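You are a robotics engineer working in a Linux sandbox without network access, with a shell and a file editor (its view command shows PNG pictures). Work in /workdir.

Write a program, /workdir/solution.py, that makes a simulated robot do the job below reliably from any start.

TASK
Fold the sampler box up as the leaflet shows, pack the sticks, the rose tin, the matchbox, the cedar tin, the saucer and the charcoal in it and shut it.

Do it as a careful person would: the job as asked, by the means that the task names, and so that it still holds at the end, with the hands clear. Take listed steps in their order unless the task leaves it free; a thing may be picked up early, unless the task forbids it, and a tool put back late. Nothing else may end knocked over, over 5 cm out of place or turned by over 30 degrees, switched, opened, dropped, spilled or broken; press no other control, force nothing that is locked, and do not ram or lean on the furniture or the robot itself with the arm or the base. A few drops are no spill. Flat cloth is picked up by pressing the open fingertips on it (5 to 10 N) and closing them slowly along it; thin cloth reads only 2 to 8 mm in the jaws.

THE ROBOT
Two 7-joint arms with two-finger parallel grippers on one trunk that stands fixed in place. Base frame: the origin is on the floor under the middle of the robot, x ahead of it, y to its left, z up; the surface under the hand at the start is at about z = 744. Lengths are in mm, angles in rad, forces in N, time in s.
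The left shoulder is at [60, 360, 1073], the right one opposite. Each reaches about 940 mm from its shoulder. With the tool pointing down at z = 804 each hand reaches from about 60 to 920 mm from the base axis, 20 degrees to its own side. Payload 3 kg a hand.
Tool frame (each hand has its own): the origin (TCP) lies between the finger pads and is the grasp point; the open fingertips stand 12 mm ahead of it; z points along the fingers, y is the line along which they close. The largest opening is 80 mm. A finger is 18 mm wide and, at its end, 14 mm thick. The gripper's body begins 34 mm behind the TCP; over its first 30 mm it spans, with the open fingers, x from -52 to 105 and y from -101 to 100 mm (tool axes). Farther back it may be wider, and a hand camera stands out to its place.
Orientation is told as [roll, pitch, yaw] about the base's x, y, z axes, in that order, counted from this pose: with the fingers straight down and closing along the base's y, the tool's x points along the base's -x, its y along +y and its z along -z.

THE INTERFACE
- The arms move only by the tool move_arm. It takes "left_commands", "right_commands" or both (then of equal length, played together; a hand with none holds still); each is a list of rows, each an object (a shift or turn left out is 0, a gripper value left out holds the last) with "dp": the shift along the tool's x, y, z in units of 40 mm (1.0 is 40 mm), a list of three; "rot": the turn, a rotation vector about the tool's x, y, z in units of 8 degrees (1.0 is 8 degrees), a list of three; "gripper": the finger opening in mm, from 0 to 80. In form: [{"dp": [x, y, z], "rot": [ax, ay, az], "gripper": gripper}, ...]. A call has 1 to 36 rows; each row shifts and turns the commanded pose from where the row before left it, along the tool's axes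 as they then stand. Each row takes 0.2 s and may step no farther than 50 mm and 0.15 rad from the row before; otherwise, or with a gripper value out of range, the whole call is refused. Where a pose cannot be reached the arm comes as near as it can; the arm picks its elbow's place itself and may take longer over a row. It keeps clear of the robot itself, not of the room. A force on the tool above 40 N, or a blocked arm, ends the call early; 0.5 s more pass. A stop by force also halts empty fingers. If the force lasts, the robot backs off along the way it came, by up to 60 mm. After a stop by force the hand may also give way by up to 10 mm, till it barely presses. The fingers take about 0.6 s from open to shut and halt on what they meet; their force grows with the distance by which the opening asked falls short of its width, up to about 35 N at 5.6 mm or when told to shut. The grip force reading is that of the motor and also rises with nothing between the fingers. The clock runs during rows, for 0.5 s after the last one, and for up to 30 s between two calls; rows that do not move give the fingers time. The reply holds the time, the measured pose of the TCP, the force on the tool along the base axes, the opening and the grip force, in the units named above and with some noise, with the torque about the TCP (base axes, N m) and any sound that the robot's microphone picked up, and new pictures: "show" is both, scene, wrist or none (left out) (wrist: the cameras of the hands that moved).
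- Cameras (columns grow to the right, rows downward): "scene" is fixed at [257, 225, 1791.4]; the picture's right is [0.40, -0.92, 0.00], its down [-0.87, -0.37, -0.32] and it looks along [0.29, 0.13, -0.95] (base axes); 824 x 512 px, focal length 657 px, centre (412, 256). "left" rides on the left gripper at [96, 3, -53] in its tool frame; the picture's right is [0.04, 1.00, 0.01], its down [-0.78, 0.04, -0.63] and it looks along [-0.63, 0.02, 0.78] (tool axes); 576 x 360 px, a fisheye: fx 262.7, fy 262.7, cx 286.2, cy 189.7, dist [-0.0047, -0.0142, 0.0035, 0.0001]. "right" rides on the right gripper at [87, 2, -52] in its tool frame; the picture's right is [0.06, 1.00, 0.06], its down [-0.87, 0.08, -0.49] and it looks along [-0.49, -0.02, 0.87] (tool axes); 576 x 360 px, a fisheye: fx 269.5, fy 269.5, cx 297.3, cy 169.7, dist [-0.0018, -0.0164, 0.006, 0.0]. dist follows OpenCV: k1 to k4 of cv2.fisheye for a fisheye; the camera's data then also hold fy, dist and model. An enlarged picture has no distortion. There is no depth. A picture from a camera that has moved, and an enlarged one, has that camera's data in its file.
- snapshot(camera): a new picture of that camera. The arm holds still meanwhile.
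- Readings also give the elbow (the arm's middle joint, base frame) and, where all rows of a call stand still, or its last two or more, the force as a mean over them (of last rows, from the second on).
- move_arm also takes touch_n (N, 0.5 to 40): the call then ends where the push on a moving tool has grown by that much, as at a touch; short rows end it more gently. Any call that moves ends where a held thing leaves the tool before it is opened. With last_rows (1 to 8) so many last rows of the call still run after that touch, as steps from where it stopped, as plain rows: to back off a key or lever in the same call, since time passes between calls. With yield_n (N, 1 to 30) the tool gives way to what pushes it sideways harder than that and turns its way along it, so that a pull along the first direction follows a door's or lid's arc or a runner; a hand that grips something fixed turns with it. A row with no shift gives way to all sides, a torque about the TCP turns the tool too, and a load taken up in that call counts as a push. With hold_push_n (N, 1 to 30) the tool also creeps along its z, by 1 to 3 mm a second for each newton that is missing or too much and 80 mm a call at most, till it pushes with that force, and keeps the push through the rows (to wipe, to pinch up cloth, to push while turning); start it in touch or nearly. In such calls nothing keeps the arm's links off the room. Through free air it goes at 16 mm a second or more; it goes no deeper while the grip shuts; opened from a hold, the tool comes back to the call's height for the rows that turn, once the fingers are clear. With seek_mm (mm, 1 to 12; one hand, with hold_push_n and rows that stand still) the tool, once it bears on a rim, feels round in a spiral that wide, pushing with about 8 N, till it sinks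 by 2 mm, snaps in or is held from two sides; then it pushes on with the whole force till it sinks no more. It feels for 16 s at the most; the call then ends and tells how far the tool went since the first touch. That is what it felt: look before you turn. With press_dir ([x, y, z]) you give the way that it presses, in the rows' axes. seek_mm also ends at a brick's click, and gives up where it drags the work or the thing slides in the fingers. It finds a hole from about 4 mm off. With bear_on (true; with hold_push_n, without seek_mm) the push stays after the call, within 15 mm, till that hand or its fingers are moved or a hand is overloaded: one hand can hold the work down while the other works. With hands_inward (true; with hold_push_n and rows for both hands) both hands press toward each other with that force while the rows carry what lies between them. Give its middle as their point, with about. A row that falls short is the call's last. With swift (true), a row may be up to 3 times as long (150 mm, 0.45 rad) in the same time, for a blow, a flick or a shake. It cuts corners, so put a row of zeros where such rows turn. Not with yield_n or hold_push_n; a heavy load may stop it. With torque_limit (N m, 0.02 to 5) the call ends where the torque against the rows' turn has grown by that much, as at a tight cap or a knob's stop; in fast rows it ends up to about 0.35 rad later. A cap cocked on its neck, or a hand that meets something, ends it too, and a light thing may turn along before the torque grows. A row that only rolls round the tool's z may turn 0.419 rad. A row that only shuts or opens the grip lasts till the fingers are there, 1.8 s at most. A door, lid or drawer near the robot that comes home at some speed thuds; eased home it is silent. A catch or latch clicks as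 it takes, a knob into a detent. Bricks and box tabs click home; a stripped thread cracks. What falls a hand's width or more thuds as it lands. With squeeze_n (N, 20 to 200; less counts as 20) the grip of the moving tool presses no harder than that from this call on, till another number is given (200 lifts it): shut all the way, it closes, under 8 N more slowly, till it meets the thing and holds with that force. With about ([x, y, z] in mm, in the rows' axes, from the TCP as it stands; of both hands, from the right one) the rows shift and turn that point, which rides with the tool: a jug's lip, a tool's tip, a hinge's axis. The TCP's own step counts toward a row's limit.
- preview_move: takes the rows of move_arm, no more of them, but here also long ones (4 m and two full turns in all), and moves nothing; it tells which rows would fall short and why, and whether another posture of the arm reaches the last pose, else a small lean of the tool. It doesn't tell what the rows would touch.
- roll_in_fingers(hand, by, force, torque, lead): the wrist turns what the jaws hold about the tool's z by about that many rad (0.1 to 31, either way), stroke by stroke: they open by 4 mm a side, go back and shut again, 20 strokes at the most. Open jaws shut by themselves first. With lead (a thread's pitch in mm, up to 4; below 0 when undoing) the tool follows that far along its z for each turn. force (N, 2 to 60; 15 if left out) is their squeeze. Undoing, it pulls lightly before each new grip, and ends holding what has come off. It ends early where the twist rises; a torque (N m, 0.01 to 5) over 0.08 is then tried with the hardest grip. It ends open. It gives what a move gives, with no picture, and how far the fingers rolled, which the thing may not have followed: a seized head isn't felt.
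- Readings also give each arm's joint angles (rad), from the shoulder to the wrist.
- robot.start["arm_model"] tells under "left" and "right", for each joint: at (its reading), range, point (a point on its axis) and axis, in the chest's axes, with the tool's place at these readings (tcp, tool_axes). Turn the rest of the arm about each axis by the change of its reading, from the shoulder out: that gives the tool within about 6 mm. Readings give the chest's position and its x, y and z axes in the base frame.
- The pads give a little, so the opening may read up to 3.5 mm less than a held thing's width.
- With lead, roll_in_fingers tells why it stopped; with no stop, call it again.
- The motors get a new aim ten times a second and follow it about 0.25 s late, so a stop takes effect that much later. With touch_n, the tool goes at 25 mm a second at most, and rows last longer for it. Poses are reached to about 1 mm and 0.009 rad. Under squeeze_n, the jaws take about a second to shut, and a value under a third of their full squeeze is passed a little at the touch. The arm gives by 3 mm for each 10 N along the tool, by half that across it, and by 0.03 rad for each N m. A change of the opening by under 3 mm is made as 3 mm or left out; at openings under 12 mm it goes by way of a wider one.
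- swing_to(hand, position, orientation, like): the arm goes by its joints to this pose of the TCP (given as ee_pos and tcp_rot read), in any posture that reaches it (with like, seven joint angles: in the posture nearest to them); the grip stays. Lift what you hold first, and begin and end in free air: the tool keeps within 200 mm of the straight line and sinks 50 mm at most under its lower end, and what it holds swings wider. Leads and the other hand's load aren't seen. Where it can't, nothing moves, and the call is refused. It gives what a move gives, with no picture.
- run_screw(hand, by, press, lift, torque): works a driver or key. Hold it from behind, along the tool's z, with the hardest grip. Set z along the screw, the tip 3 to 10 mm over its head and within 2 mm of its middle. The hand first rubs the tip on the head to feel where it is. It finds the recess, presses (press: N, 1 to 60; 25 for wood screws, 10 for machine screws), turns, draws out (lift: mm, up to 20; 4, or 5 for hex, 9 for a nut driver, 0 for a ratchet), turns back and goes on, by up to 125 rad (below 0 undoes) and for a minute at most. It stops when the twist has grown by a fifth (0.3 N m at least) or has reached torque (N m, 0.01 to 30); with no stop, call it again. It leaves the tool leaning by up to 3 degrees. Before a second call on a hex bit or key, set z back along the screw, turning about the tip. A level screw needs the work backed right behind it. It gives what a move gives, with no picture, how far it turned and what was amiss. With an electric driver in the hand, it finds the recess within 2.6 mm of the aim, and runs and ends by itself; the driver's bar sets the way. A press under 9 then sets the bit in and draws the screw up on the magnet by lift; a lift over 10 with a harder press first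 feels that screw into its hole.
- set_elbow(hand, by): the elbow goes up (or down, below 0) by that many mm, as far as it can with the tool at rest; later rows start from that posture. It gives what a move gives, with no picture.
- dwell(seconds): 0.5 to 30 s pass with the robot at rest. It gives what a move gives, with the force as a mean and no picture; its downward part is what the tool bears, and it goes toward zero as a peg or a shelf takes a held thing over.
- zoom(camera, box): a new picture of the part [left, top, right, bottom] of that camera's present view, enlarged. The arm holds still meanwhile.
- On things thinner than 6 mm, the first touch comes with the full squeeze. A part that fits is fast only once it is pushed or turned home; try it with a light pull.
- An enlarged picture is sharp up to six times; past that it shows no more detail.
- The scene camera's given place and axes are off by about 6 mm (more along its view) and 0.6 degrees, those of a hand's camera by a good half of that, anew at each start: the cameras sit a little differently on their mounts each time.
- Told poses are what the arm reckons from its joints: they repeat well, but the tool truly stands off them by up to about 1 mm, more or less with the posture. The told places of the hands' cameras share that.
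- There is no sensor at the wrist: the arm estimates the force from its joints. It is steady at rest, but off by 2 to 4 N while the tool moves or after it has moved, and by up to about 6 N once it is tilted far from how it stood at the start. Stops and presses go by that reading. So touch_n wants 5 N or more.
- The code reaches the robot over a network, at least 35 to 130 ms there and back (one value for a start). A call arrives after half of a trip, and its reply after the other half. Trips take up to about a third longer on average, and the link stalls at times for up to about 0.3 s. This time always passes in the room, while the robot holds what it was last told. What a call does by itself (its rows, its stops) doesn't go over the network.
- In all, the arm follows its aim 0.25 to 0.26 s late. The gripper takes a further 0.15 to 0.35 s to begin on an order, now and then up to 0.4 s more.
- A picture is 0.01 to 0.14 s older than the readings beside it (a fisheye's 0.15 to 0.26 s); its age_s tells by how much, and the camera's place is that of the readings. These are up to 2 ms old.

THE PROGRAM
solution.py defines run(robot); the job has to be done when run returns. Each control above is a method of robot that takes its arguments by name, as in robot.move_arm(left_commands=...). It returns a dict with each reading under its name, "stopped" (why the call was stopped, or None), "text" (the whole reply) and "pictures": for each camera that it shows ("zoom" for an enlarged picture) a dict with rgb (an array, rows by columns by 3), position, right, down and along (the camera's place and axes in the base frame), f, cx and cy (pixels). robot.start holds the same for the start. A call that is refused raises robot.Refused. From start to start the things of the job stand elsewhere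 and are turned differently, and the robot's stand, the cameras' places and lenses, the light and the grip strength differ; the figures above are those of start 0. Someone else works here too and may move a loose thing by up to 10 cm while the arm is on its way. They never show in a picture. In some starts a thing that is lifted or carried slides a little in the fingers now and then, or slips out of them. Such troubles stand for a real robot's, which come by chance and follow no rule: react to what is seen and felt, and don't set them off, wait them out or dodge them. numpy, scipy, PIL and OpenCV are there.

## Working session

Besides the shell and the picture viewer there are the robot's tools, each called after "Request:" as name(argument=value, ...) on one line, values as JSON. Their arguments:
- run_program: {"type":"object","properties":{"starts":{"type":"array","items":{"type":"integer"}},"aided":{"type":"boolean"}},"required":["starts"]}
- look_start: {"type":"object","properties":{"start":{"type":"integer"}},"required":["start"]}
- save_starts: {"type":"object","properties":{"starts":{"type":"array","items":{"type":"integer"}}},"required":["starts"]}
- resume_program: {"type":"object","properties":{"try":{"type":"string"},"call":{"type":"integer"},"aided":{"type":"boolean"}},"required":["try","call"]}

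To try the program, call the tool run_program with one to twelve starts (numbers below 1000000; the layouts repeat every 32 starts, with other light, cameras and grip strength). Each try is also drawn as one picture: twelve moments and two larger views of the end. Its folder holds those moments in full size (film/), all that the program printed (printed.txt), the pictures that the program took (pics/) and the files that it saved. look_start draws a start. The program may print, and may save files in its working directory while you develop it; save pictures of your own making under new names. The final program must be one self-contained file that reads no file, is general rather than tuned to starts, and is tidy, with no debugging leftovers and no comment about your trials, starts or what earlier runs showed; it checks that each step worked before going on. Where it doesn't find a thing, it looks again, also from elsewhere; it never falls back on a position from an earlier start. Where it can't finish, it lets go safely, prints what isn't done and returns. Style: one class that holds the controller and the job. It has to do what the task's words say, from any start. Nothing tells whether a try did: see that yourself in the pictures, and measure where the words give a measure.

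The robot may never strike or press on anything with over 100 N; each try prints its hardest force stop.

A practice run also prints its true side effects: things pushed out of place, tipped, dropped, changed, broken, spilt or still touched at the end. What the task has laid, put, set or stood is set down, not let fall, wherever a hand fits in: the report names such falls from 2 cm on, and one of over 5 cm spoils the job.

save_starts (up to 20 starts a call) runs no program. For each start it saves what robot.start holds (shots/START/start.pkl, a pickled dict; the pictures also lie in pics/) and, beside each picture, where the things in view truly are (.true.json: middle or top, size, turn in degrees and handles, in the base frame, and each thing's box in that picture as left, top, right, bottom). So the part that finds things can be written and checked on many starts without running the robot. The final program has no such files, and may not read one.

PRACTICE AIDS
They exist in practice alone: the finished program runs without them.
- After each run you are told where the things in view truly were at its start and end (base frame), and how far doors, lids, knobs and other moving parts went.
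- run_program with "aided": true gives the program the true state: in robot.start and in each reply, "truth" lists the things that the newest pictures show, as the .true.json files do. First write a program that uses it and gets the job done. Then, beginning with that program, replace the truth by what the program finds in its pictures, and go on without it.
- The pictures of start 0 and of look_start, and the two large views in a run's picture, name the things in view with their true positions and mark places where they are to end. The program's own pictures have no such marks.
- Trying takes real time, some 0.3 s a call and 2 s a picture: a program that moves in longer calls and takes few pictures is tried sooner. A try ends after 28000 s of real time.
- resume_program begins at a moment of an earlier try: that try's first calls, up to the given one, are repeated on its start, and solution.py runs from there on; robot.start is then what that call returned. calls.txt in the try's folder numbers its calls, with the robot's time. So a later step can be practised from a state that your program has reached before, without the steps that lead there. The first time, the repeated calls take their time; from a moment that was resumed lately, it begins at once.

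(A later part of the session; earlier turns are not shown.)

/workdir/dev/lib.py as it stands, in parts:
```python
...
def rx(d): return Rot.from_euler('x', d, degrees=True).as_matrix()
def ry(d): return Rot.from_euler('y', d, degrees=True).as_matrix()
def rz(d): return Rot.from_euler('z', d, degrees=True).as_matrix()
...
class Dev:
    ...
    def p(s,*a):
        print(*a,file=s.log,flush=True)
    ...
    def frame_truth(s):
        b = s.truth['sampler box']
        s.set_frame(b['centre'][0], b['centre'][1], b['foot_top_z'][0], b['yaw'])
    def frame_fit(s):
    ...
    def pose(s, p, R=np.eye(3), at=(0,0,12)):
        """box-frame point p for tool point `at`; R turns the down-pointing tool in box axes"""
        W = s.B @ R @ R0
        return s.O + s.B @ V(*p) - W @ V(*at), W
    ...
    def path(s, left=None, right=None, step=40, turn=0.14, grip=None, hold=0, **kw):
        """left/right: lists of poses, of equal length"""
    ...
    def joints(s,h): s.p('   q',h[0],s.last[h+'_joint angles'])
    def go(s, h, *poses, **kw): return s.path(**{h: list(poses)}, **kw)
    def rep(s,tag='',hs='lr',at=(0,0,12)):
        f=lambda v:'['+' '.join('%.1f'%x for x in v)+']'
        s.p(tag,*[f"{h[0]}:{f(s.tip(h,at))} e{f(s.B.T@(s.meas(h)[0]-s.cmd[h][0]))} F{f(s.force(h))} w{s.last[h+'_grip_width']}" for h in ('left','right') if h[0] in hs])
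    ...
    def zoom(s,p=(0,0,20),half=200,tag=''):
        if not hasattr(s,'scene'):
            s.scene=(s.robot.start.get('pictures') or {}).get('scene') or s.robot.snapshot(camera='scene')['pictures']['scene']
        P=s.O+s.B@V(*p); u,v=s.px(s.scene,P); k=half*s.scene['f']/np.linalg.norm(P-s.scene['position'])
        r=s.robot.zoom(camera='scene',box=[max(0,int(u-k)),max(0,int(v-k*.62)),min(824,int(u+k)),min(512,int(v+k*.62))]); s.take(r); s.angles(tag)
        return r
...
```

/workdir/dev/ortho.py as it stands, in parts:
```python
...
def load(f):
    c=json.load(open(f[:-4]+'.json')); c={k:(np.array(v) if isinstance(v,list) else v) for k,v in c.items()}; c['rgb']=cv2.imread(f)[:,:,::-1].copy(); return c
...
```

```bash
cd /workdir && cat > dev/e5.py <<'E'
def stroke(d,sg,Y,lean,over,top):
    RL=rx(-lean)@ry(2.5*sg)@rz(-90); at=(9,40*sg,12)
    def arc(a,r,dz=-1.2): return d.pose((sg*(86.5+r*math.cos(math.radians(a))),Y,1.5+dz+r*math.sin(math.radians(a))),RL,at)
    d.go('left',d.pose((sg*143,Y+50,70),RL,at),d.pose((sg*143,Y,6),RL,at))
    d.go('left',d.pose((sg*142,Y,0.3),RL,at),arc(0,49-over),step=2,hold=2); d.rep('over',at=at)
    for a0,a1 in ((0,12),(12,30),(30,top)):
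        d.go('left',*[arc(a,49-over,-1.2+min(a/2,3)) for a in range(a0+3,a1+1,3)],hold=2); d.rep(a1,'l',at=at)
        d.zoom((sg*100,Y,10),130)
    d.go('left',d.pose((sg*140,Y+10,45),RL,at),d.pose((sg*140,Y+50,70),RL,at),step=10)
    d.zoom((0,0,10),200,'released'); d.frame_fit()
def main(d,robot):
    d.frame_truth(); d.frame_fit()
    RR=rx(20)@rz(90)
    d.path(left=[d.pose((-100,150,70),rx(-15)@rz(-90))],right=[d.pose((0,-30,100),RR)],grip=80)
    d.go('right',d.pose((0,-30,12),RR))
    d.go('right',d.pose((0,-30,-5),RR),step=1.5,hold=2); d.rep('hold','r')
    d.joints('left'); d.joints('right')
    stroke(d,-1,35,18,9,60)
    stroke(d,1,35,18,9,60)
E
dev/mk dev/e5.py
```

```text
(no output)
```

Request:
run_program(starts=[19], aided=true)

```text
start 19: the program ran to its end; ended at 25 s after 15 calls; force stops 1, the hardest at 98 N; side effects: sampler is still touched; sampler leaflet is still touched; picture: runs/015_start19/film.png
truly, at the start (base frame, mm): sampler box middle [532.0, -71.0, 739.0], turned -15.0 degrees; sticks middle [502.0, -563.0, 748.0], turned -30.0 degrees; sampler box inside top [532.0, -69.0, 741.0], turned -15.0 degrees; rose tin middle [621.0, -540.0, 749.0], turned 9.0 degrees; matchbox middle [433.0, -312.0, 746.0], turned 71.0 degrees; cedar tin middle [674.0, -407.0, 749.0], turned 176.0 degrees; saucer middle [564.0, -416.0, 746.0], turned -179.0 degrees; charcoal middle [598.0, -337.0, 748.0], turned -97.0 degrees; sampler box left side middle [424.0, -41.0, 739.0], turned to 0.0 degrees (shut 90.0, open 0.0); sampler box left back ear middle [454.0, 65.0, 739.0], turned to 0.0 degrees (shut 90.0, open 0.0); sampler box back wall middle [561.0, 37.0, 739.0], turned to -0.0 degrees (shut 90.0,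 open 0.0); sampler box left front ear middle [395.0, -150.0, 739.0], turned to -0.0 degrees (shut 90.0, open 0.0); sampler box front wall middle [502.0, -178.0, 739.0], turned to -0.0 degrees (shut 90.0, open 0.0); sampler box right side middle [639.0, -100.0, 739.0], turned to 0.0 degrees (shut 90.0, open 0.0); sampler box right back ear middle [668.0, 7.0, 739.0], turned to 0.0 degrees (shut 90.0, open 0.0); sampler box wall top middle [495.0, -205.0, 739.0], turned to -0.0 degrees (shut 90.0, open 0.0)
truly, at the end (base frame, mm): sampler box middle [535.0, -72.0, 739.0], turned -16.0 degrees; sticks middle [502.0, -563.0, 748.0], turned -30.0 degrees; sampler box inside top [536.0, -71.0, 741.0], turned -16.0 degrees; rose tin middle [621.0, -540.0, 749.0], turned 9.0 degrees; matchbox middle [433.0, -312.0, 746.0], turned 71.0 degrees; cedar tin middle [674.0, -407.0, 749.0], turned 176.0 degrees; saucer middle [564.0, -416.0, 746.0], turned -179.0 degrees; charcoal middle [598.0, -337.0, 748.0], turned -97.0 degrees; sampler box right side middle [642.0, -103.0, 739.0], turned to 0.0 degrees (shut 90.0, open 0.0); sampler box front wall middle [505.0, -179.0, 739.0], turned to 0.0 degrees (shut 90.0, open 0.0); sampler box right back ear middle [673.0, 3.0, 739.0], turned to 0.0 degrees (shut 90.0, open 0.0); sampler box wall top middle [497.0, -206.0, 739.0], turned to -0.0 degrees (shut 90.0, open 0.0); sampler box left side middle [429.0, -42.0, 739.0], turned to 0.0 degrees (shut 90.0, open 0.0); sampler box back wall middle [566.0, 35.0, 739.0], turned to -0.0 degrees (shut 90.0, open 0.0); sampler box inner wall middle [489.0, -232.0, 739.0], turned to -0.0 degrees (shut 90.0, open 0.0); sampler box left front ear middle [398.0, -150.0, 739.0], turned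 to 0.0 degrees (shut 90.0, open 0.0)
truly, parts that move: sampler box left side turns from 90 (shut) to 0 (open) degrees: 0 at the start, 0 to 10.4 on the way, 0 at the end; sampler box left back ear turns from 90 (shut) to 0 (open) degrees: 0 at the start, 0 to 0 on the way, 0 at the end; sampler box back wall turns from 90 (shut) to 0 (open) degrees: -0 at the start, -0 to -0 on the way, -0 at the end; sampler box left front ear turns from 90 (shut) to 0 (open) degrees: -0 at the start, -0 to -0 on the way, 0 at the end; sampler box front wall turns from 90 (shut) to 0 (open) degrees: -0 at the start, -0 to -0 on the way, 0 at the end; sampler box right side turns from 90 (shut) to 0 (open) degrees: 0 at the start, 0 to 0 on the way, 0 at the end; sampler box right back ear turns from 90 (shut) to 0 (open) degrees: 0 at the start, 0 to 0 on the way, 0 at the end; sampler box wall top turns from 90 (shut) to 0 (open) degrees: -0 at the start, -0 to -0 on the way, -0 at the end
```

```bash
cd /workdir && P=12 W=400 dev/show 4
```

```text
runs/015_start19
hold r:[-0.6 -30.2 5.3] e[-0.6 -0.2 10.3] F[-3.9 -0.1 25.8] w79.9
   q l [0.154, 0.33, 0.368, 2.452, 0.414, 0.349, -1.721]
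   q r [0.113, 0.606, 0.422, 2.316, 0.757, 0.042, -1.618]
over l:[-131.2 35.0 0.4] e[-4.5 -0.2 -0.3] F[-9.6 -0.8 0.4] w79.9 r:[41.8 -39.6 2.5] e[1.8 -0.9 10.5] F[0.0 -0.8 22.3] w79.9
12 l:[-129.6 35.1 9.7] e[-3.8 0.0 -2.3] F[-7.2 -0.4 -4.5] w79.9
   >>  LS=10 box[ 3.6 -0.3  1. ] yaw-16.0 tilt0
30 l:[-121.1 34.3 23.9] e[0.0 -0.6 0.6] F[0.6 -0.9 -1.8] w79.9
   >>  box[ 4.6 -0.   1. ] yaw-16.0 tilt0
60 l:[-107.1 34.6 38.2] e[-0.6 -0.3 0.2] F[-0.4 -0.9 -2.4] w79.9
   >>  box[ 4.6 -0.   1. ] yaw-16.0 tilt0
   >> released box[ 4.6 -0.   1. ] yaw-16.0 tilt0
   stopped: stopped in row 9 (left hand): the force on the tool passed its limit at 98 N (the readings are from after the stop); the commanded pose is now the measured one
ABORT l:[105.4 31.9 22.5] e[0.0 0.0 0.0] F[-4.4 1.2 1.2] w79.9 r:[-0.7 -30.2 5.6] e[3.0 -0.2 10.6] F[0.7 0.5 5.5] w79.9
   >>  box[-0.5 -0.2  1. ] yaw-16.0 tilt0
```

```bash
cd /workdir && ls && ls dev && cat dev/lib.py && cat dev/mk dev/show
```

```text
__pycache__
dev
out
pics
runs
shots
solution.py
start0
e1.py
e2.py
e3.py
e4.py
e5.py
lib.py
mk
mont.py
ortho.py
show
tile.py
import json, pickle, math
import numpy as np, cv2
from scipy.spatial.transform import Rotation as Rot, Slerp
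np.set_printoptions(suppress=True, precision=1, linewidth=200)
R0 = np.diag([-1.0, 1.0, -1.0])
def rx(d): return Rot.from_euler('x', d, degrees=True).as_matrix()
def ry(d): return Rot.from_euler('y', d, degrees=True).as_matrix()
def rz(d): return Rot.from_euler('z', d, degrees=True).as_matrix()
def V(*a): return np.array(a, float)
SHORT={'left side':'LS','right side':'RS','left front ear':'LFE','right front ear':'RFE','front wall':'FW','wall top':'WT','inner wall':'IW','left back ear':'LBE','right back ear':'RBE','back wall':'BW','lid':'LID','left lid wing':'LW','right lid wing':'RW','lid flap':'FLAP'}
class Abort(Exception): pass
def run(robot):
    d=Dev(robot)
    try: main(d,robot)
    except Abort:
        d.rep('ABORT'); d.zoom((0,0,30),220)
class Dev:
    def __init__(s, robot):
        s.robot = robot; s.last = robot.start; s.truth={}
        s.cmd = {h: s.meas(h) for h in ('left', 'right')}
        s.take(robot.start)
        s.log=open('log.txt','w')
    def p(s,*a):
        print(*a,file=s.log,flush=True)
    def take(s, r):
        if 'left_ee_pos' in r: s.last = r
        s.seen=[]
        for t in r.get('truth') or []:
            s.truth[t['name']] = t; s.seen.append(t['name'])
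    def frame_truth(s):
        b = s.truth['sampler box']
        s.set_frame(b['centre'][0], b['centre'][1], b['foot_top_z'][0], b['yaw'])
    def frame_fit(s):
        M={'':(0,0),' left side':(-86.5,0),' right side':(86.5,0),' front wall':(0,-86.5),' back wall':(0,86.5)}
        flat=lambda n: abs(s.truth.get('sampler box '+n,{}).get('now',0))<4
        if flat('back wall'):
            M[' lid']=(0,135.5)
            if flat('lid'): M.update({' lid flap':(0,299.3),' left lid wing':(-82.2,217.4),' right lid wing':(82.2,217.4)})
        if flat('front wall'): M.update({' wall top':(0,-135.6),' inner wall':(0,-142.5)})
        for n,g in (('left',-1),('right',1)):
            if 'sampler box %s side'%n in s.seen:
                x=g*(86.5+25.2*math.cos(math.radians(s.truth['sampler box %s side'%n]['now'])))
                M.update({' %s front ear'%n:(x,-83.2),' %s back ear'%n:(x,83.2)})
        A=[];Bq=[]
        for n,p in M.items():
            if 'sampler box'+n in s.seen:
                t=s.truth['sampler box'+n]; A.append(p); Bq.append(t.get('pivot',t['centre'])[:2])
        if len(A)<3: s.p('   few points',len(A)); return
        A=np.array(A,float);Bq=np.array(Bq); a=A-A.mean(0); b=Bq-Bq.mean(0)
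        yaw=math.degrees(math.atan2((a[:,0]*b[:,1]-a[:,1]*b[:,0]).sum(),(a*b).sum()))
        o=Bq.mean(0)-rz(yaw)[:2,:2]@A.mean(0); s.set_frame(o[0],o[1],s.O[2],yaw)
    def set_frame(s,x,y,z,yaw):
        s.O = V(x,y,z); s.B = rz(yaw)
    def meas(s, h):
        return V(*s.last[h + '_ee_pos']), Rot.from_euler('xyz', s.last[h + '_tcp_rot']).as_matrix() @ R0
    def pose(s, p, R=np.eye(3), at=(0,0,12)):
        """box-frame point p for tool point `at`; R turns the down-pointing tool in box axes"""
        W = s.B @ R @ R0
        return s.O + s.B @ V(*p) - W @ V(*at), W
    def tip(s,h,at=(0,0,12)):
        p,R=s.meas(h); return s.B.T@(p+R@V(*at)-s.O)
    def force(s,h): return s.B.T@V(*s.last[h+'_wrist_force'])
    def path(s, left=None, right=None, step=40, turn=0.14, grip=None, hold=0, **kw):
        """left/right: lists of poses, of equal length"""
        ways = {h: w for h, w in (('left', left), ('right', right)) if w is not None}
        seq = {h: [] for h in ways}
        cur = {h: s.cmd[h] for h in ways}
        for i in range(len(next(iter(ways.values())))):
            n = 1
            for h, w in ways.items():
                n = max(n, math.ceil(np.linalg.norm(w[i][0] - cur[h][0]) / step), math.ceil(Rot.from_matrix(cur[h][1].T @ w[i][1]).magnitude() / turn))
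            for h, w in ways.items():
                rv = Rot.from_matrix(cur[h][1].T @ w[i][1]).as_rotvec()
                for k in range(1, n + 1):
                    seq[h].append((cur[h][0] + (w[i][0] - cur[h][0]) * k / n, cur[h][1] @ Rot.from_rotvec(rv * k / n).as_matrix()))
                cur[h] = w[i]
        for h in ways: seq[h] += [seq[h][-1]] * hold
        N = len(next(iter(seq.values())))
        for a in range(0, N, 36):
            args = {}
            for h in ways:
                rows = []; p, R = s.cmd[h]
                for q, Q in seq[h][a:a + 36]:
                    row = {'dp': (R.T @ (q - p) / 40).tolist(), 'rot': (Rot.from_matrix(R.T @ Q).as_rotvec() / math.radians(8)).tolist()}
                    g = grip.get(h) if isinstance(grip, dict) else grip
                    if g is not None: row['gripper'] = g
                    rows.append(row); p, R = q, Q
                args[h + '_commands'] = rows; s.cmd[h] = (p, R)
            r = s.robot.move_arm(**args, **kw); s.take(r)
            extra=[l for l in r['text'].split('\n') if not l.startswith(('time','left_','right_','chest','left joints','right joints','stops so far','stopped in'))]
            if extra: s.p('   note:',extra)
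            for h in ways:
                if h+' hand out of reach' in r['text']: s.cmd[h]=s.meas(h)
            if r['stopped']:
                s.p('   stopped:', r['stopped'])
                for h in ways: s.cmd[h] = s.meas(h)
                if 'touch_n' not in kw: raise Abort()
                break
            if 'out of reach' in r['text']: raise Abort()
        return r
    def preview(s, **ways):
        args={}
        for h,w in ways.items():
            rows=[]; p,R=s.cmd[h]
            for q,Q in w:
                rows.append({'dp': (R.T @ (q - p) / 40).tolist(), 'rot': (Rot.from_matrix(R.T @ Q).as_rotvec() / math.radians(8)).tolist()}); p,R=q,Q
            args[h+'_commands']=rows
        return s.robot.preview_move(**args)
    def joints(s,h): s.p('   q',h[0],s.last[h+'_joint angles'])
    def go(s, h, *poses, **kw): return s.path(**{h: list(poses)}, **kw)
    def rep(s,tag='',hs='lr',at=(0,0,12)):
        f=lambda v:'['+' '.join('%.1f'%x for x in v)+']'
        s.p(tag,*[f"{h[0]}:{f(s.tip(h,at))} e{f(s.B.T@(s.meas(h)[0]-s.cmd[h][0]))} F{f(s.force(h))} w{s.last[h+'_grip_width']}" for h in ('left','right') if h[0] in hs])
    def px(s,cam,P):
        d=V(*P)-cam['position']; z=d@cam['along']
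        return cam['cx']+cam['f']*(d@cam['right'])/z, cam['cy']+cam['f']*(d@cam['down'])/z
    def zoom(s,p=(0,0,20),half=200,tag=''):
        if not hasattr(s,'scene'):
            s.scene=(s.robot.start.get('pictures') or {}).get('scene') or s.robot.snapshot(camera='scene')['pictures']['scene']
        P=s.O+s.B@V(*p); u,v=s.px(s.scene,P); k=half*s.scene['f']/np.linalg.norm(P-s.scene['position'])
        r=s.robot.zoom(camera='scene',box=[max(0,int(u-k)),max(0,int(v-k*.62)),min(824,int(u+k)),min(512,int(v+k*.62))]); s.take(r); s.angles(tag)
        return r
    def snap(s,c,tag=''):
        r=s.robot.snapshot(camera=c); s.take(r); s.angles(tag); return r['pictures'][c]
    def angles(s,tag=''):
        o=[]
        for n in s.seen:
            t=s.truth[n]
            if 'now' in t and abs(t['now'])>=0.5: o.append('%s=%.0f'%(SHORT.get(n[12:],n[12:]),t['now']))
            if n=='sampler box': o.append('box%s yaw%s tilt%s'%(s.B.T@(V(*t['centre'])-s.O),t['yaw'],t['tilt']))
        s.p('   >>',tag,' '.join(sorted(o)))
#!/bin/bash
cd /workdir; cat dev/lib.py "$@" > solution.py; python3 -m py_compile solution.py
#!/bin/bash
# show [cols] : log of last run, tile its pictures
cd /workdir; D=$(ls -d runs/* | tail -1); echo $D; cut -c1-${CUT:-220} $D/log.txt | tail -${N:-80}; tail -5 $D/printed.txt | cut -c1-300
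F=$(ls $D/pics/*.png | grep -v /000_ | tail -${P:-12}); [ -n "$F" ] && W=${W:-620} dev/tile.py out/a.png ${1:-3} $F
```

```bash
cd /workdir && cat dev/e5.py && cat dev/ortho.py && ls shots/19 shots/19/pics && ls tries 2>/dev/null; ls -d */ 
```

```text
def stroke(d,sg,Y,lean,over,top):
    RL=rx(-lean)@ry(2.5*sg)@rz(-90); at=(9,40*sg,12)
    def arc(a,r,dz=-1.2): return d.pose((sg*(86.5+r*math.cos(math.radians(a))),Y,1.5+dz+r*math.sin(math.radians(a))),RL,at)
    d.go('left',d.pose((sg*143,Y+50,70),RL,at),d.pose((sg*143,Y,6),RL,at))
    d.go('left',d.pose((sg*142,Y,0.3),RL,at),arc(0,49-over),step=2,hold=2); d.rep('over',at=at)
    for a0,a1 in ((0,12),(12,30),(30,top)):
        d.go('left',*[arc(a,49-over,-1.2+min(a/2,3)) for a in range(a0+3,a1+1,3)],hold=2); d.rep(a1,'l',at=at)
        d.zoom((sg*100,Y,10),130)
    d.go('left',d.pose((sg*140,Y+10,45),RL,at),d.pose((sg*140,Y+50,70),RL,at),step=10)
    d.zoom((0,0,10),200,'released'); d.frame_fit()
def main(d,robot):
    d.frame_truth(); d.frame_fit()
    RR=rx(20)@rz(90)
    d.path(left=[d.pose((-100,150,70),rx(-15)@rz(-90))],right=[d.pose((0,-30,100),RR)],grip=80)
    d.go('right',d.pose((0,-30,12),RR))
    d.go('right',d.pose((0,-30,-5),RR),step=1.5,hold=2); d.rep('hold','r')
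    d.joints('left'); d.joints('right')
    stroke(d,-1,35,18,9,60)
    stroke(d,1,35,18,9,60)
import json,sys,numpy as np,cv2
def load(f):
    c=json.load(open(f[:-4]+'.json')); c={k:(np.array(v) if isinstance(v,list) else v) for k,v in c.items()}; c['rgb']=cv2.imread(f)[:,:,::-1].copy(); return c
def project(c,P):
    d=P-c['position']; x=d@c['right']; y=d@c['down']; z=d@c['along']
    if c.get('model')=='fisheye':
        r=np.hypot(x,y); th=np.arctan2(r,z); k=c['dist']; td=th*(1+k[0]*th**2+k[1]*th**4+k[2]*th**6+k[3]*th**8); s=td/np.maximum(r,1e-9)
        return c['cx']+c['f']*x*s, c['cy']+c.get('fy',c['f'])*y*s
    return c['cx']+c['f']*x/z, c['cy']+c.get('fy',c['f'])*y/z
def ortho(c,O,yaw,z,xr,yr,res):
    a=np.radians(yaw); B=np.array([[np.cos(a),-np.sin(a),0],[np.sin(a),np.cos(a),0],[0,0,1]])
    ys=np.arange(yr[1],yr[0],-1/res); xs=np.arange(xr[1],xr[0],-1/res)
    Y,X=np.meshgrid(ys,xs); P=np.stack([X,Y,X*0+z],-1)@B.T+O
    u,v=project(c,P); return cv2.remap(c['rgb'],u.astype('f4'),v.astype('f4'),cv2.INTER_CUBIC)
def grid(im,xr,yr,res,st=20):
    for y in range(-600,600,st):
        if yr[0]<y<yr[1]:
            u=int((yr[1]-y)*res); cv2.putText(im,str(y),(u-10,10),0,0.35,(255,255,0),1)
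            for x in range(-600,600,st):
                if xr[0]<x<xr[1]: cv2.circle(im,(u,int((xr[1]-x)*res)),1,(255,0,0),-1)
    for x in range(-600,600,st):
        if xr[0]<x<xr[1]: cv2.putText(im,str(x),(0,int((xr[1]-x)*res)+3),0,0.35,(255,255,0),1)
    return im
shots/19:
pics
start.pkl

shots/19/pics:
000_left.json
000_left.png
000_left.true.json
000_right.json
000_right.png
000_right.true.json
000_scene.json
000_scene.png
000_scene.true.json
__pycache__/
dev/
out/
pics/
runs/
shots/
start0/
```

View /workdir/start0/pics/000_scene.png

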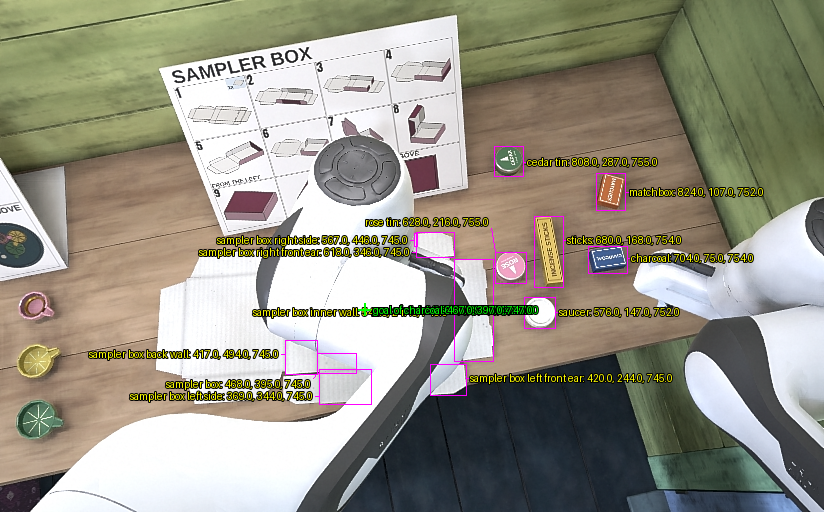

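```bash
cd /workdir && ls out runs runs/* | head -150; python3 -c "
import pickle
s=pickle.load(open('shots/19/start.pkl','rb'))
print(s.keys()); print(s['arm_model'])
"
```

```text
out:
a.png
b.png
mont0.png
mont1.png
mont2.png

runs:
003_start5
004_start5
005_start5
006_start19
007_start19
008_start19
009_start19
010_start19
011_start19
012_start19
013_start19
014_start19
015_start19

runs/003_start5:
calls.txt
film
film.png
pics
printed.txt
solution.py

runs/004_start5:
calls.txt
film
film.png
pics
printed.txt
solution.py

runs/005_start5:
calls.txt
film
film.png
log.txt
pics
printed.txt
solution.py

runs/006_start19:
calls.txt
film
film.png
log.txt
pics
printed.txt
solution.py

runs/007_start19:
calls.txt
film
film.png
log.txt
pics
printed.txt
solution.py

runs/008_start19:
calls.txt
film
film.png
log.txt
pics
printed.txt
solution.py

runs/009_start19:
calls.txt
film
film.png
log.txt
pics
printed.txt
solution.py

runs/010_start19:
calls.txt
film
film.png
log.txt
pics
printed.txt
solution.py

runs/011_start19:
calls.txt
film
film.png
log.txt
pics
printed.txt
solution.py

runs/012_start19:
calls.txt
film
film.png
log.txt
pics
printed.txt
solution.py

runs/013_start19:
calls.txt
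film
film.png
log.txt
pics
printed.txt
solution.py

runs/014_start19:
calls.txt
film
film.png
log.txt
pics
printed.txt
solution.py

runs/015_start19:
calls.txt
film
film.png
log.txt
pics
printed.txt
solution.py
dict_keys(['stopped', 'text', 'time', 'left_ee_pos', 'left_tcp_rot', 'left_wrist_force', 'left_ft_torque', 'left_grip_width', 'left_finger_force', 'left_joint angles', 'left_elbow', 'right_ee_pos', 'right_tcp_rot', 'right_wrist_force', 'right_ft_torque', 'right_grip_width', 'right_finger_force', 'right_joint angles', 'right_elbow', 'chest position', 'chest axes', 'pictures', 'arm_model'])
{'left': {'at': [0.62186, 0.11868, 0.10821, 2.06472, -0.01553, 0.95888, 0.7388], 'range': [[-2.86234, 2.86234], [-1.72788, 1.72788], [-2.86234, 2.86234], [0.10472, 3.03687], [-2.86234, 2.86234], [-0.57596, 3.12414], [-3.64774, 2.07694]], 'point': [[60.0, 360.0, 0.0], [60.0, 360.0, 0.0], [90.4, 338.2, 313.8], [151.4, 283.5, 304.1], [419.8, 41.0, 151.0], [419.8, 41.0, 151.0], [484.9, -18.2, 44.0]], 'axis': [[0.0, 0.0, -1.0], [0.5826, 0.8128, 0.0], [-0.0963, 0.069, -0.993], [0.6663, 0.7456, -0.0128], [-0.6054, 0.5509, 0.5744], [0.673, 0.7396, -0.0001], [0.0001, 0.0, 1.0]], 'slides': [False, False, False, False, False, False, False], 'tcp': [484.9, -18.2, -56.0], 'tool_axes': [[-1.0, -0.0004, 0.0001], [-0.0004, 1.0, 0.0], [-0.0001, 0.0, -1.0]]}, 'right': {'at': [-0.48276, -0.52779, 0.0391, 2.69653, 0.02391, 0.97337, -0.46199], 'range': [[-2.86234, 2.86234], [-1.72788, 1.72788], [-2.86234, 2.86234], [0.10472, 3.03687], [-2.86234, 2.86234], [-0.57596, 3.12414], [-3.64774, 2.07694]], 'point': [[60.0, -360.0, 0.0], [60.0, -360.0, 0.0], [-81.0, -286.1, 273.0], [-16.4, -316.3, 314.5], [310.1, -476.8, 166.5], [310.1, -476.8, 166.5], [388.8, -516.1, 59.4]], 'axis': [[0.0, 0.0, 1.0], [0.4642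, 0.8857, 0.0], [-0.4461, 0.2338, 0.8639], [0.434, 0.9007, -0.0197], [0.7397, -0.3687, -0.563], [0.4462, 0.895, 0.0001], [-0.0005, 0.0004, -1.0]], 'slides': [False, False, False, False, False, False, False], 'tcp': [388.7, -516.0, -40.6], 'tool_axes': [[-1.0, 0.0004, 0.0005], [0.0004, 1.0, 0.0004], [-0.0005, 0.0004, -1.0]]}}
```

```bash
cd /workdir && cat > dev/e6.py <<'EOF'
def main(d,robot):
    d.frame_truth(); d.frame_fit()
    aL=(9,0,12); aR=(-9,0,12); Y=25
    RL=ry(1.5); RR=ry(-1.5)
    def both(xl,xr,z): return d.pose((xl,Y,z),RL,aL), d.pose((xr,Y,z),RR,aR)
    def mv(*ps,**k): d.path(left=[p[0] for p in ps],right=[p[1] for p in ps],**k)
    def rep(t): d.rep(t,'l',aL); d.rep(t,'r',aR)
    mv(both(120,-160,120),grip=80)
    mv(both(140,-160,30),step=20)
    mv(both(140,-160,0.6),step=4,hold=1); rep('down'); d.joints('left'); d.joints('right')
    c=-24.5
    mv(both(c+135.5,c-135.5,0.6),step=4,hold=2); rep('met')
    ov=4
    mv(both(c+135.5-ov,c-135.5+ov,0.6),step=1.5,hold=2); rep('ov4')
    def arc(a,dz=0):
        x=86.5+49*math.cos(math.radians(a))+1.5*math.sin(math.radians(a))-ov
        return both(c+x,c-x,0.6+49*math.sin(math.radians(a))+dz)
    mv(arc(4),arc(8),hold=2); rep(8); d.zoom((c,Y,10),200)
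    mv(arc(12),arc(16),arc(20),hold=2); rep(20); d.zoom((c,Y,10),200)
    mv(arc(25),arc(30),arc(35,-1),arc(40,-2),hold=2); rep(40); d.zoom((c,Y,10),200)
    mv(arc(50,-3),arc(60,-5),arc(70,-7),hold=2); rep(70); d.zoom((c,Y,10),200)
    mv(arc(80,-9),arc(90,-10),hold=2); rep(90); d.zoom((c,Y,10),200)
    mv(both(c+130,c-130,42),step=8,hold=2); d.zoom((c,Y,10),200,'released')
    robot.dwell(seconds=10); d.zoom((c,Y,10),200,'later')
EOF
dev/mk dev/e6.py
```

```text
(no output)
```

Request:
run_program(starts=[19], aided=true)

```text
start 19: the program ran to its end; ended at 20 s after 15 calls; force stops 0; side effects: none; picture: runs/016_start19/film.png
truly, at the start (base frame, mm): sampler box middle [532.0, -71.0, 739.0], turned -15.0 degrees; sticks middle [502.0, -563.0, 748.0], turned -30.0 degrees; sampler box inside top [532.0, -69.0, 741.0], turned -15.0 degrees; rose tin middle [621.0, -540.0, 749.0], turned 9.0 degrees; matchbox middle [433.0, -312.0, 746.0], turned 71.0 degrees; cedar tin middle [674.0, -407.0, 749.0], turned 176.0 degrees; saucer middle [564.0, -416.0, 746.0], turned -179.0 degrees; charcoal middle [598.0, -337.0, 748.0], turned -97.0 degrees; sampler box left side middle [424.0, -41.0, 739.0], turned to 0.0 degrees (shut 90.0, open 0.0); sampler box left back ear middle [454.0, 65.0, 739.0], turned to 0.0 degrees (shut 90.0, open 0.0); sampler box back wall middle [561.0, 37.0, 739.0], turned to -0.0 degrees (shut 90.0, open 0.0); sampler box left front ear middle [395.0, -150.0, 739.0], turned to -0.0 degrees (shut 90.0, open 0.0); sampler box front wall middle [502.0, -178.0, 739.0], turned to -0.0 degrees (shut 90.0, open 0.0); sampler box right side middle [639.0, -100.0, 739.0], turned to 0.0 degrees (shut 90.0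, open 0.0); sampler box right back ear middle [668.0, 7.0, 739.0], turned to 0.0 degrees (shut 90.0, open 0.0); sampler box wall top middle [495.0, -205.0, 739.0], turned to -0.0 degrees (shut 90.0, open 0.0)
truly, at the end (base frame, mm): sampler box middle [512.0, -63.0, 739.0], turned -15.0 degrees; sticks middle [502.0, -563.0, 748.0], turned -30.0 degrees; sampler box inside top [512.0, -61.0, 741.0], turned -15.0 degrees; rose tin middle [621.0, -540.0, 749.0], turned 9.0 degrees; matchbox middle [433.0, -312.0, 746.0], turned 71.0 degrees; cedar tin middle [674.0, -407.0, 749.0], turned 176.0 degrees; saucer middle [564.0, -416.0, 746.0], turned -179.0 degrees; charcoal middle [598.0, -337.0, 748.0], turned -97.0 degrees; sampler box right side middle [619.0, -91.0, 740.0], turned to 1.1 degrees (shut 90.0, open 0.0); sampler box left side middle [404.0, -34.0, 740.0], turned to 0.7 degrees (shut 90.0, open 0.0); sampler box left back ear middle [433.0, 73.0, 739.0], turned to -0.1 degrees (shut 90.0, open 0.0); sampler box right back ear middle [647.0, 16.0, 740.0], turned to -0.1 degrees (shut 90.0, open 0.0); sampler box right front ear middle [590.0, -200.0, 740.0], turned to 0.4 degrees (shut 90.0, open 0.0); sampler box left front ear middle [375.0, -143.0, 740.0], turned to 0.6 degrees (shut 90.0, open 0.0); sampler box back wall middle [540.0, 45.0, 739.0], turned to -0.0 degrees (shut 90.0, open 0.0); box leaflet middle [803.0, -92.0, 870.0], turned -96.0 degrees
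truly, parts that move: sampler box left side turns from 90 (shut) to 0 (open) degrees: 0 at the start, 0 to 0.7 on the way, 0.7 at the end; sampler box left back ear turns from 90 (shut) to 0 (open) degrees: 0 at the start, -0.1 to 0 on the way, -0.1 at the end; sampler box back wall turns from 90 (shut) to 0 (open) degrees: -0 at the start, -1.5 to -0 on the way, -0 at the end; sampler box left front ear turns from 90 (shut) to 0 (open) degrees: -0 at the start, -0 to 0.6 on the way, 0.6 at the end; sampler box front wall turns from 90 (shut) to 0 (open) degrees: -0 at the start, -0 to -0 on the way, -0 at the end; sampler box right side turns from 90 (shut) to 0 (open) degrees: 0 at the start, 0 to 1.1 on the way, 1.1 at the end; sampler box right back ear turns from 90 (shut) to 0 (open) degrees: 0 at the start, -0.1 to 0 on the way, -0.1 at the end; sampler box wall top turns from 90 (shut) to 0 (open) degrees: -0 at the start, -0 to -0 on the way, -0 at the end
```

```bash
cd /workdir && dev/show
```

```text
runs/016_start19
down l:[140.4 23.6 1.8] e[0.3 -1.4 1.2] F[-1.6 -1.3 3.9] w79.9
down r:[-160.4 25.7 0.9] e[-0.4 0.7 0.3] F[2.4 1.2 0.7] w79.9
   q l [0.571, 1.176, 0.086, 1.025, -0.087, 0.965, 0.386]
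   q r [0.232, 0.583, 0.492, 2.36, -0.888, 0.368, 1.77]
met l:[111.1 24.4 0.7] e[0.2 -0.6 0.0] F[1.2 1.6 -0.7] w79.9
met r:[-160.3 25.6 0.9] e[-0.3 0.6 0.3] F[2.4 1.2 0.6] w79.9
ov4 l:[110.2 25.2 1.6] e[3.2 0.2 1.0] F[7.6 0.8 -2.2] w79.9
ov4 r:[-159.5 25.5 0.8] e[-3.4 0.4 0.2] F[-6.1 1.1 0.9] w79.9
8 l:[109.6 25.4 8.9] e[2.8 0.4 1.5] F[9.9 -0.5 -2.2] w79.9
8 r:[-159.8 25.0 6.5] e[-4.0 -0.0 -0.9] F[-8.5 2.7 -0.1] w79.9
   >>  BW=-1 box[-25.5   0.    8. ] yaw-15.0 tilt0
20 l:[109.8 26.0 19.6] e[5.1 1.1 2.3] F[12.3 0.6 -2.1] w79.9
20 r:[-159.8 25.3 16.4] e[-6.1 0.3 -0.9] F[-10.5 2.4 -1.2] w79.9
   >>  BW=-2 box[-24.8   1.3  18. ] yaw-15.0 tilt1
40 l:[96.9 24.4 29.8] e[0.4 -0.6 -0.4] F[-0.3 -0.2 -0.5] w79.9
40 r:[-146.2 24.7 30.0] e[-0.6 -0.3 -0.1] F[1.0 1.3 -0.5] w79.9
   >>  LFE=1 LS=1 RS=1 box[-21.    2.3   1. ] yaw-15.0 tilt0
70 l:[76.0 24.9 39.4] e[-0.2 -0.0 -0.3] F[0.4 -0.3 -1.1] w79.9
70 r:[-125.7 25.0 39.3] e[-0.5 0.0 -0.3] F[-1.5 1.3 0.7] w79.9
   >>  LFE=1 LS=1 RS=1 box[-21.    2.3   1. ] yaw-15.0 tilt0
   stopped: stopped in row 1 (left hand): the arm was blocked (arm near the other arm); the commanded pose is now the measured one
ABORT l:[85.0 24.9 39.0] e[0.0 0.0 0.0] F[0.5 -0.2 -1.3] w79.9 r:[-134.7 25.0 39.1] e[0.0 0.0 0.0] F[-1.5 1.3 0.6] w79.9
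   >>  LFE=1 LS=1 RS=1 box[-21.    2.3   1. ] yaw-15.0 tilt0
```

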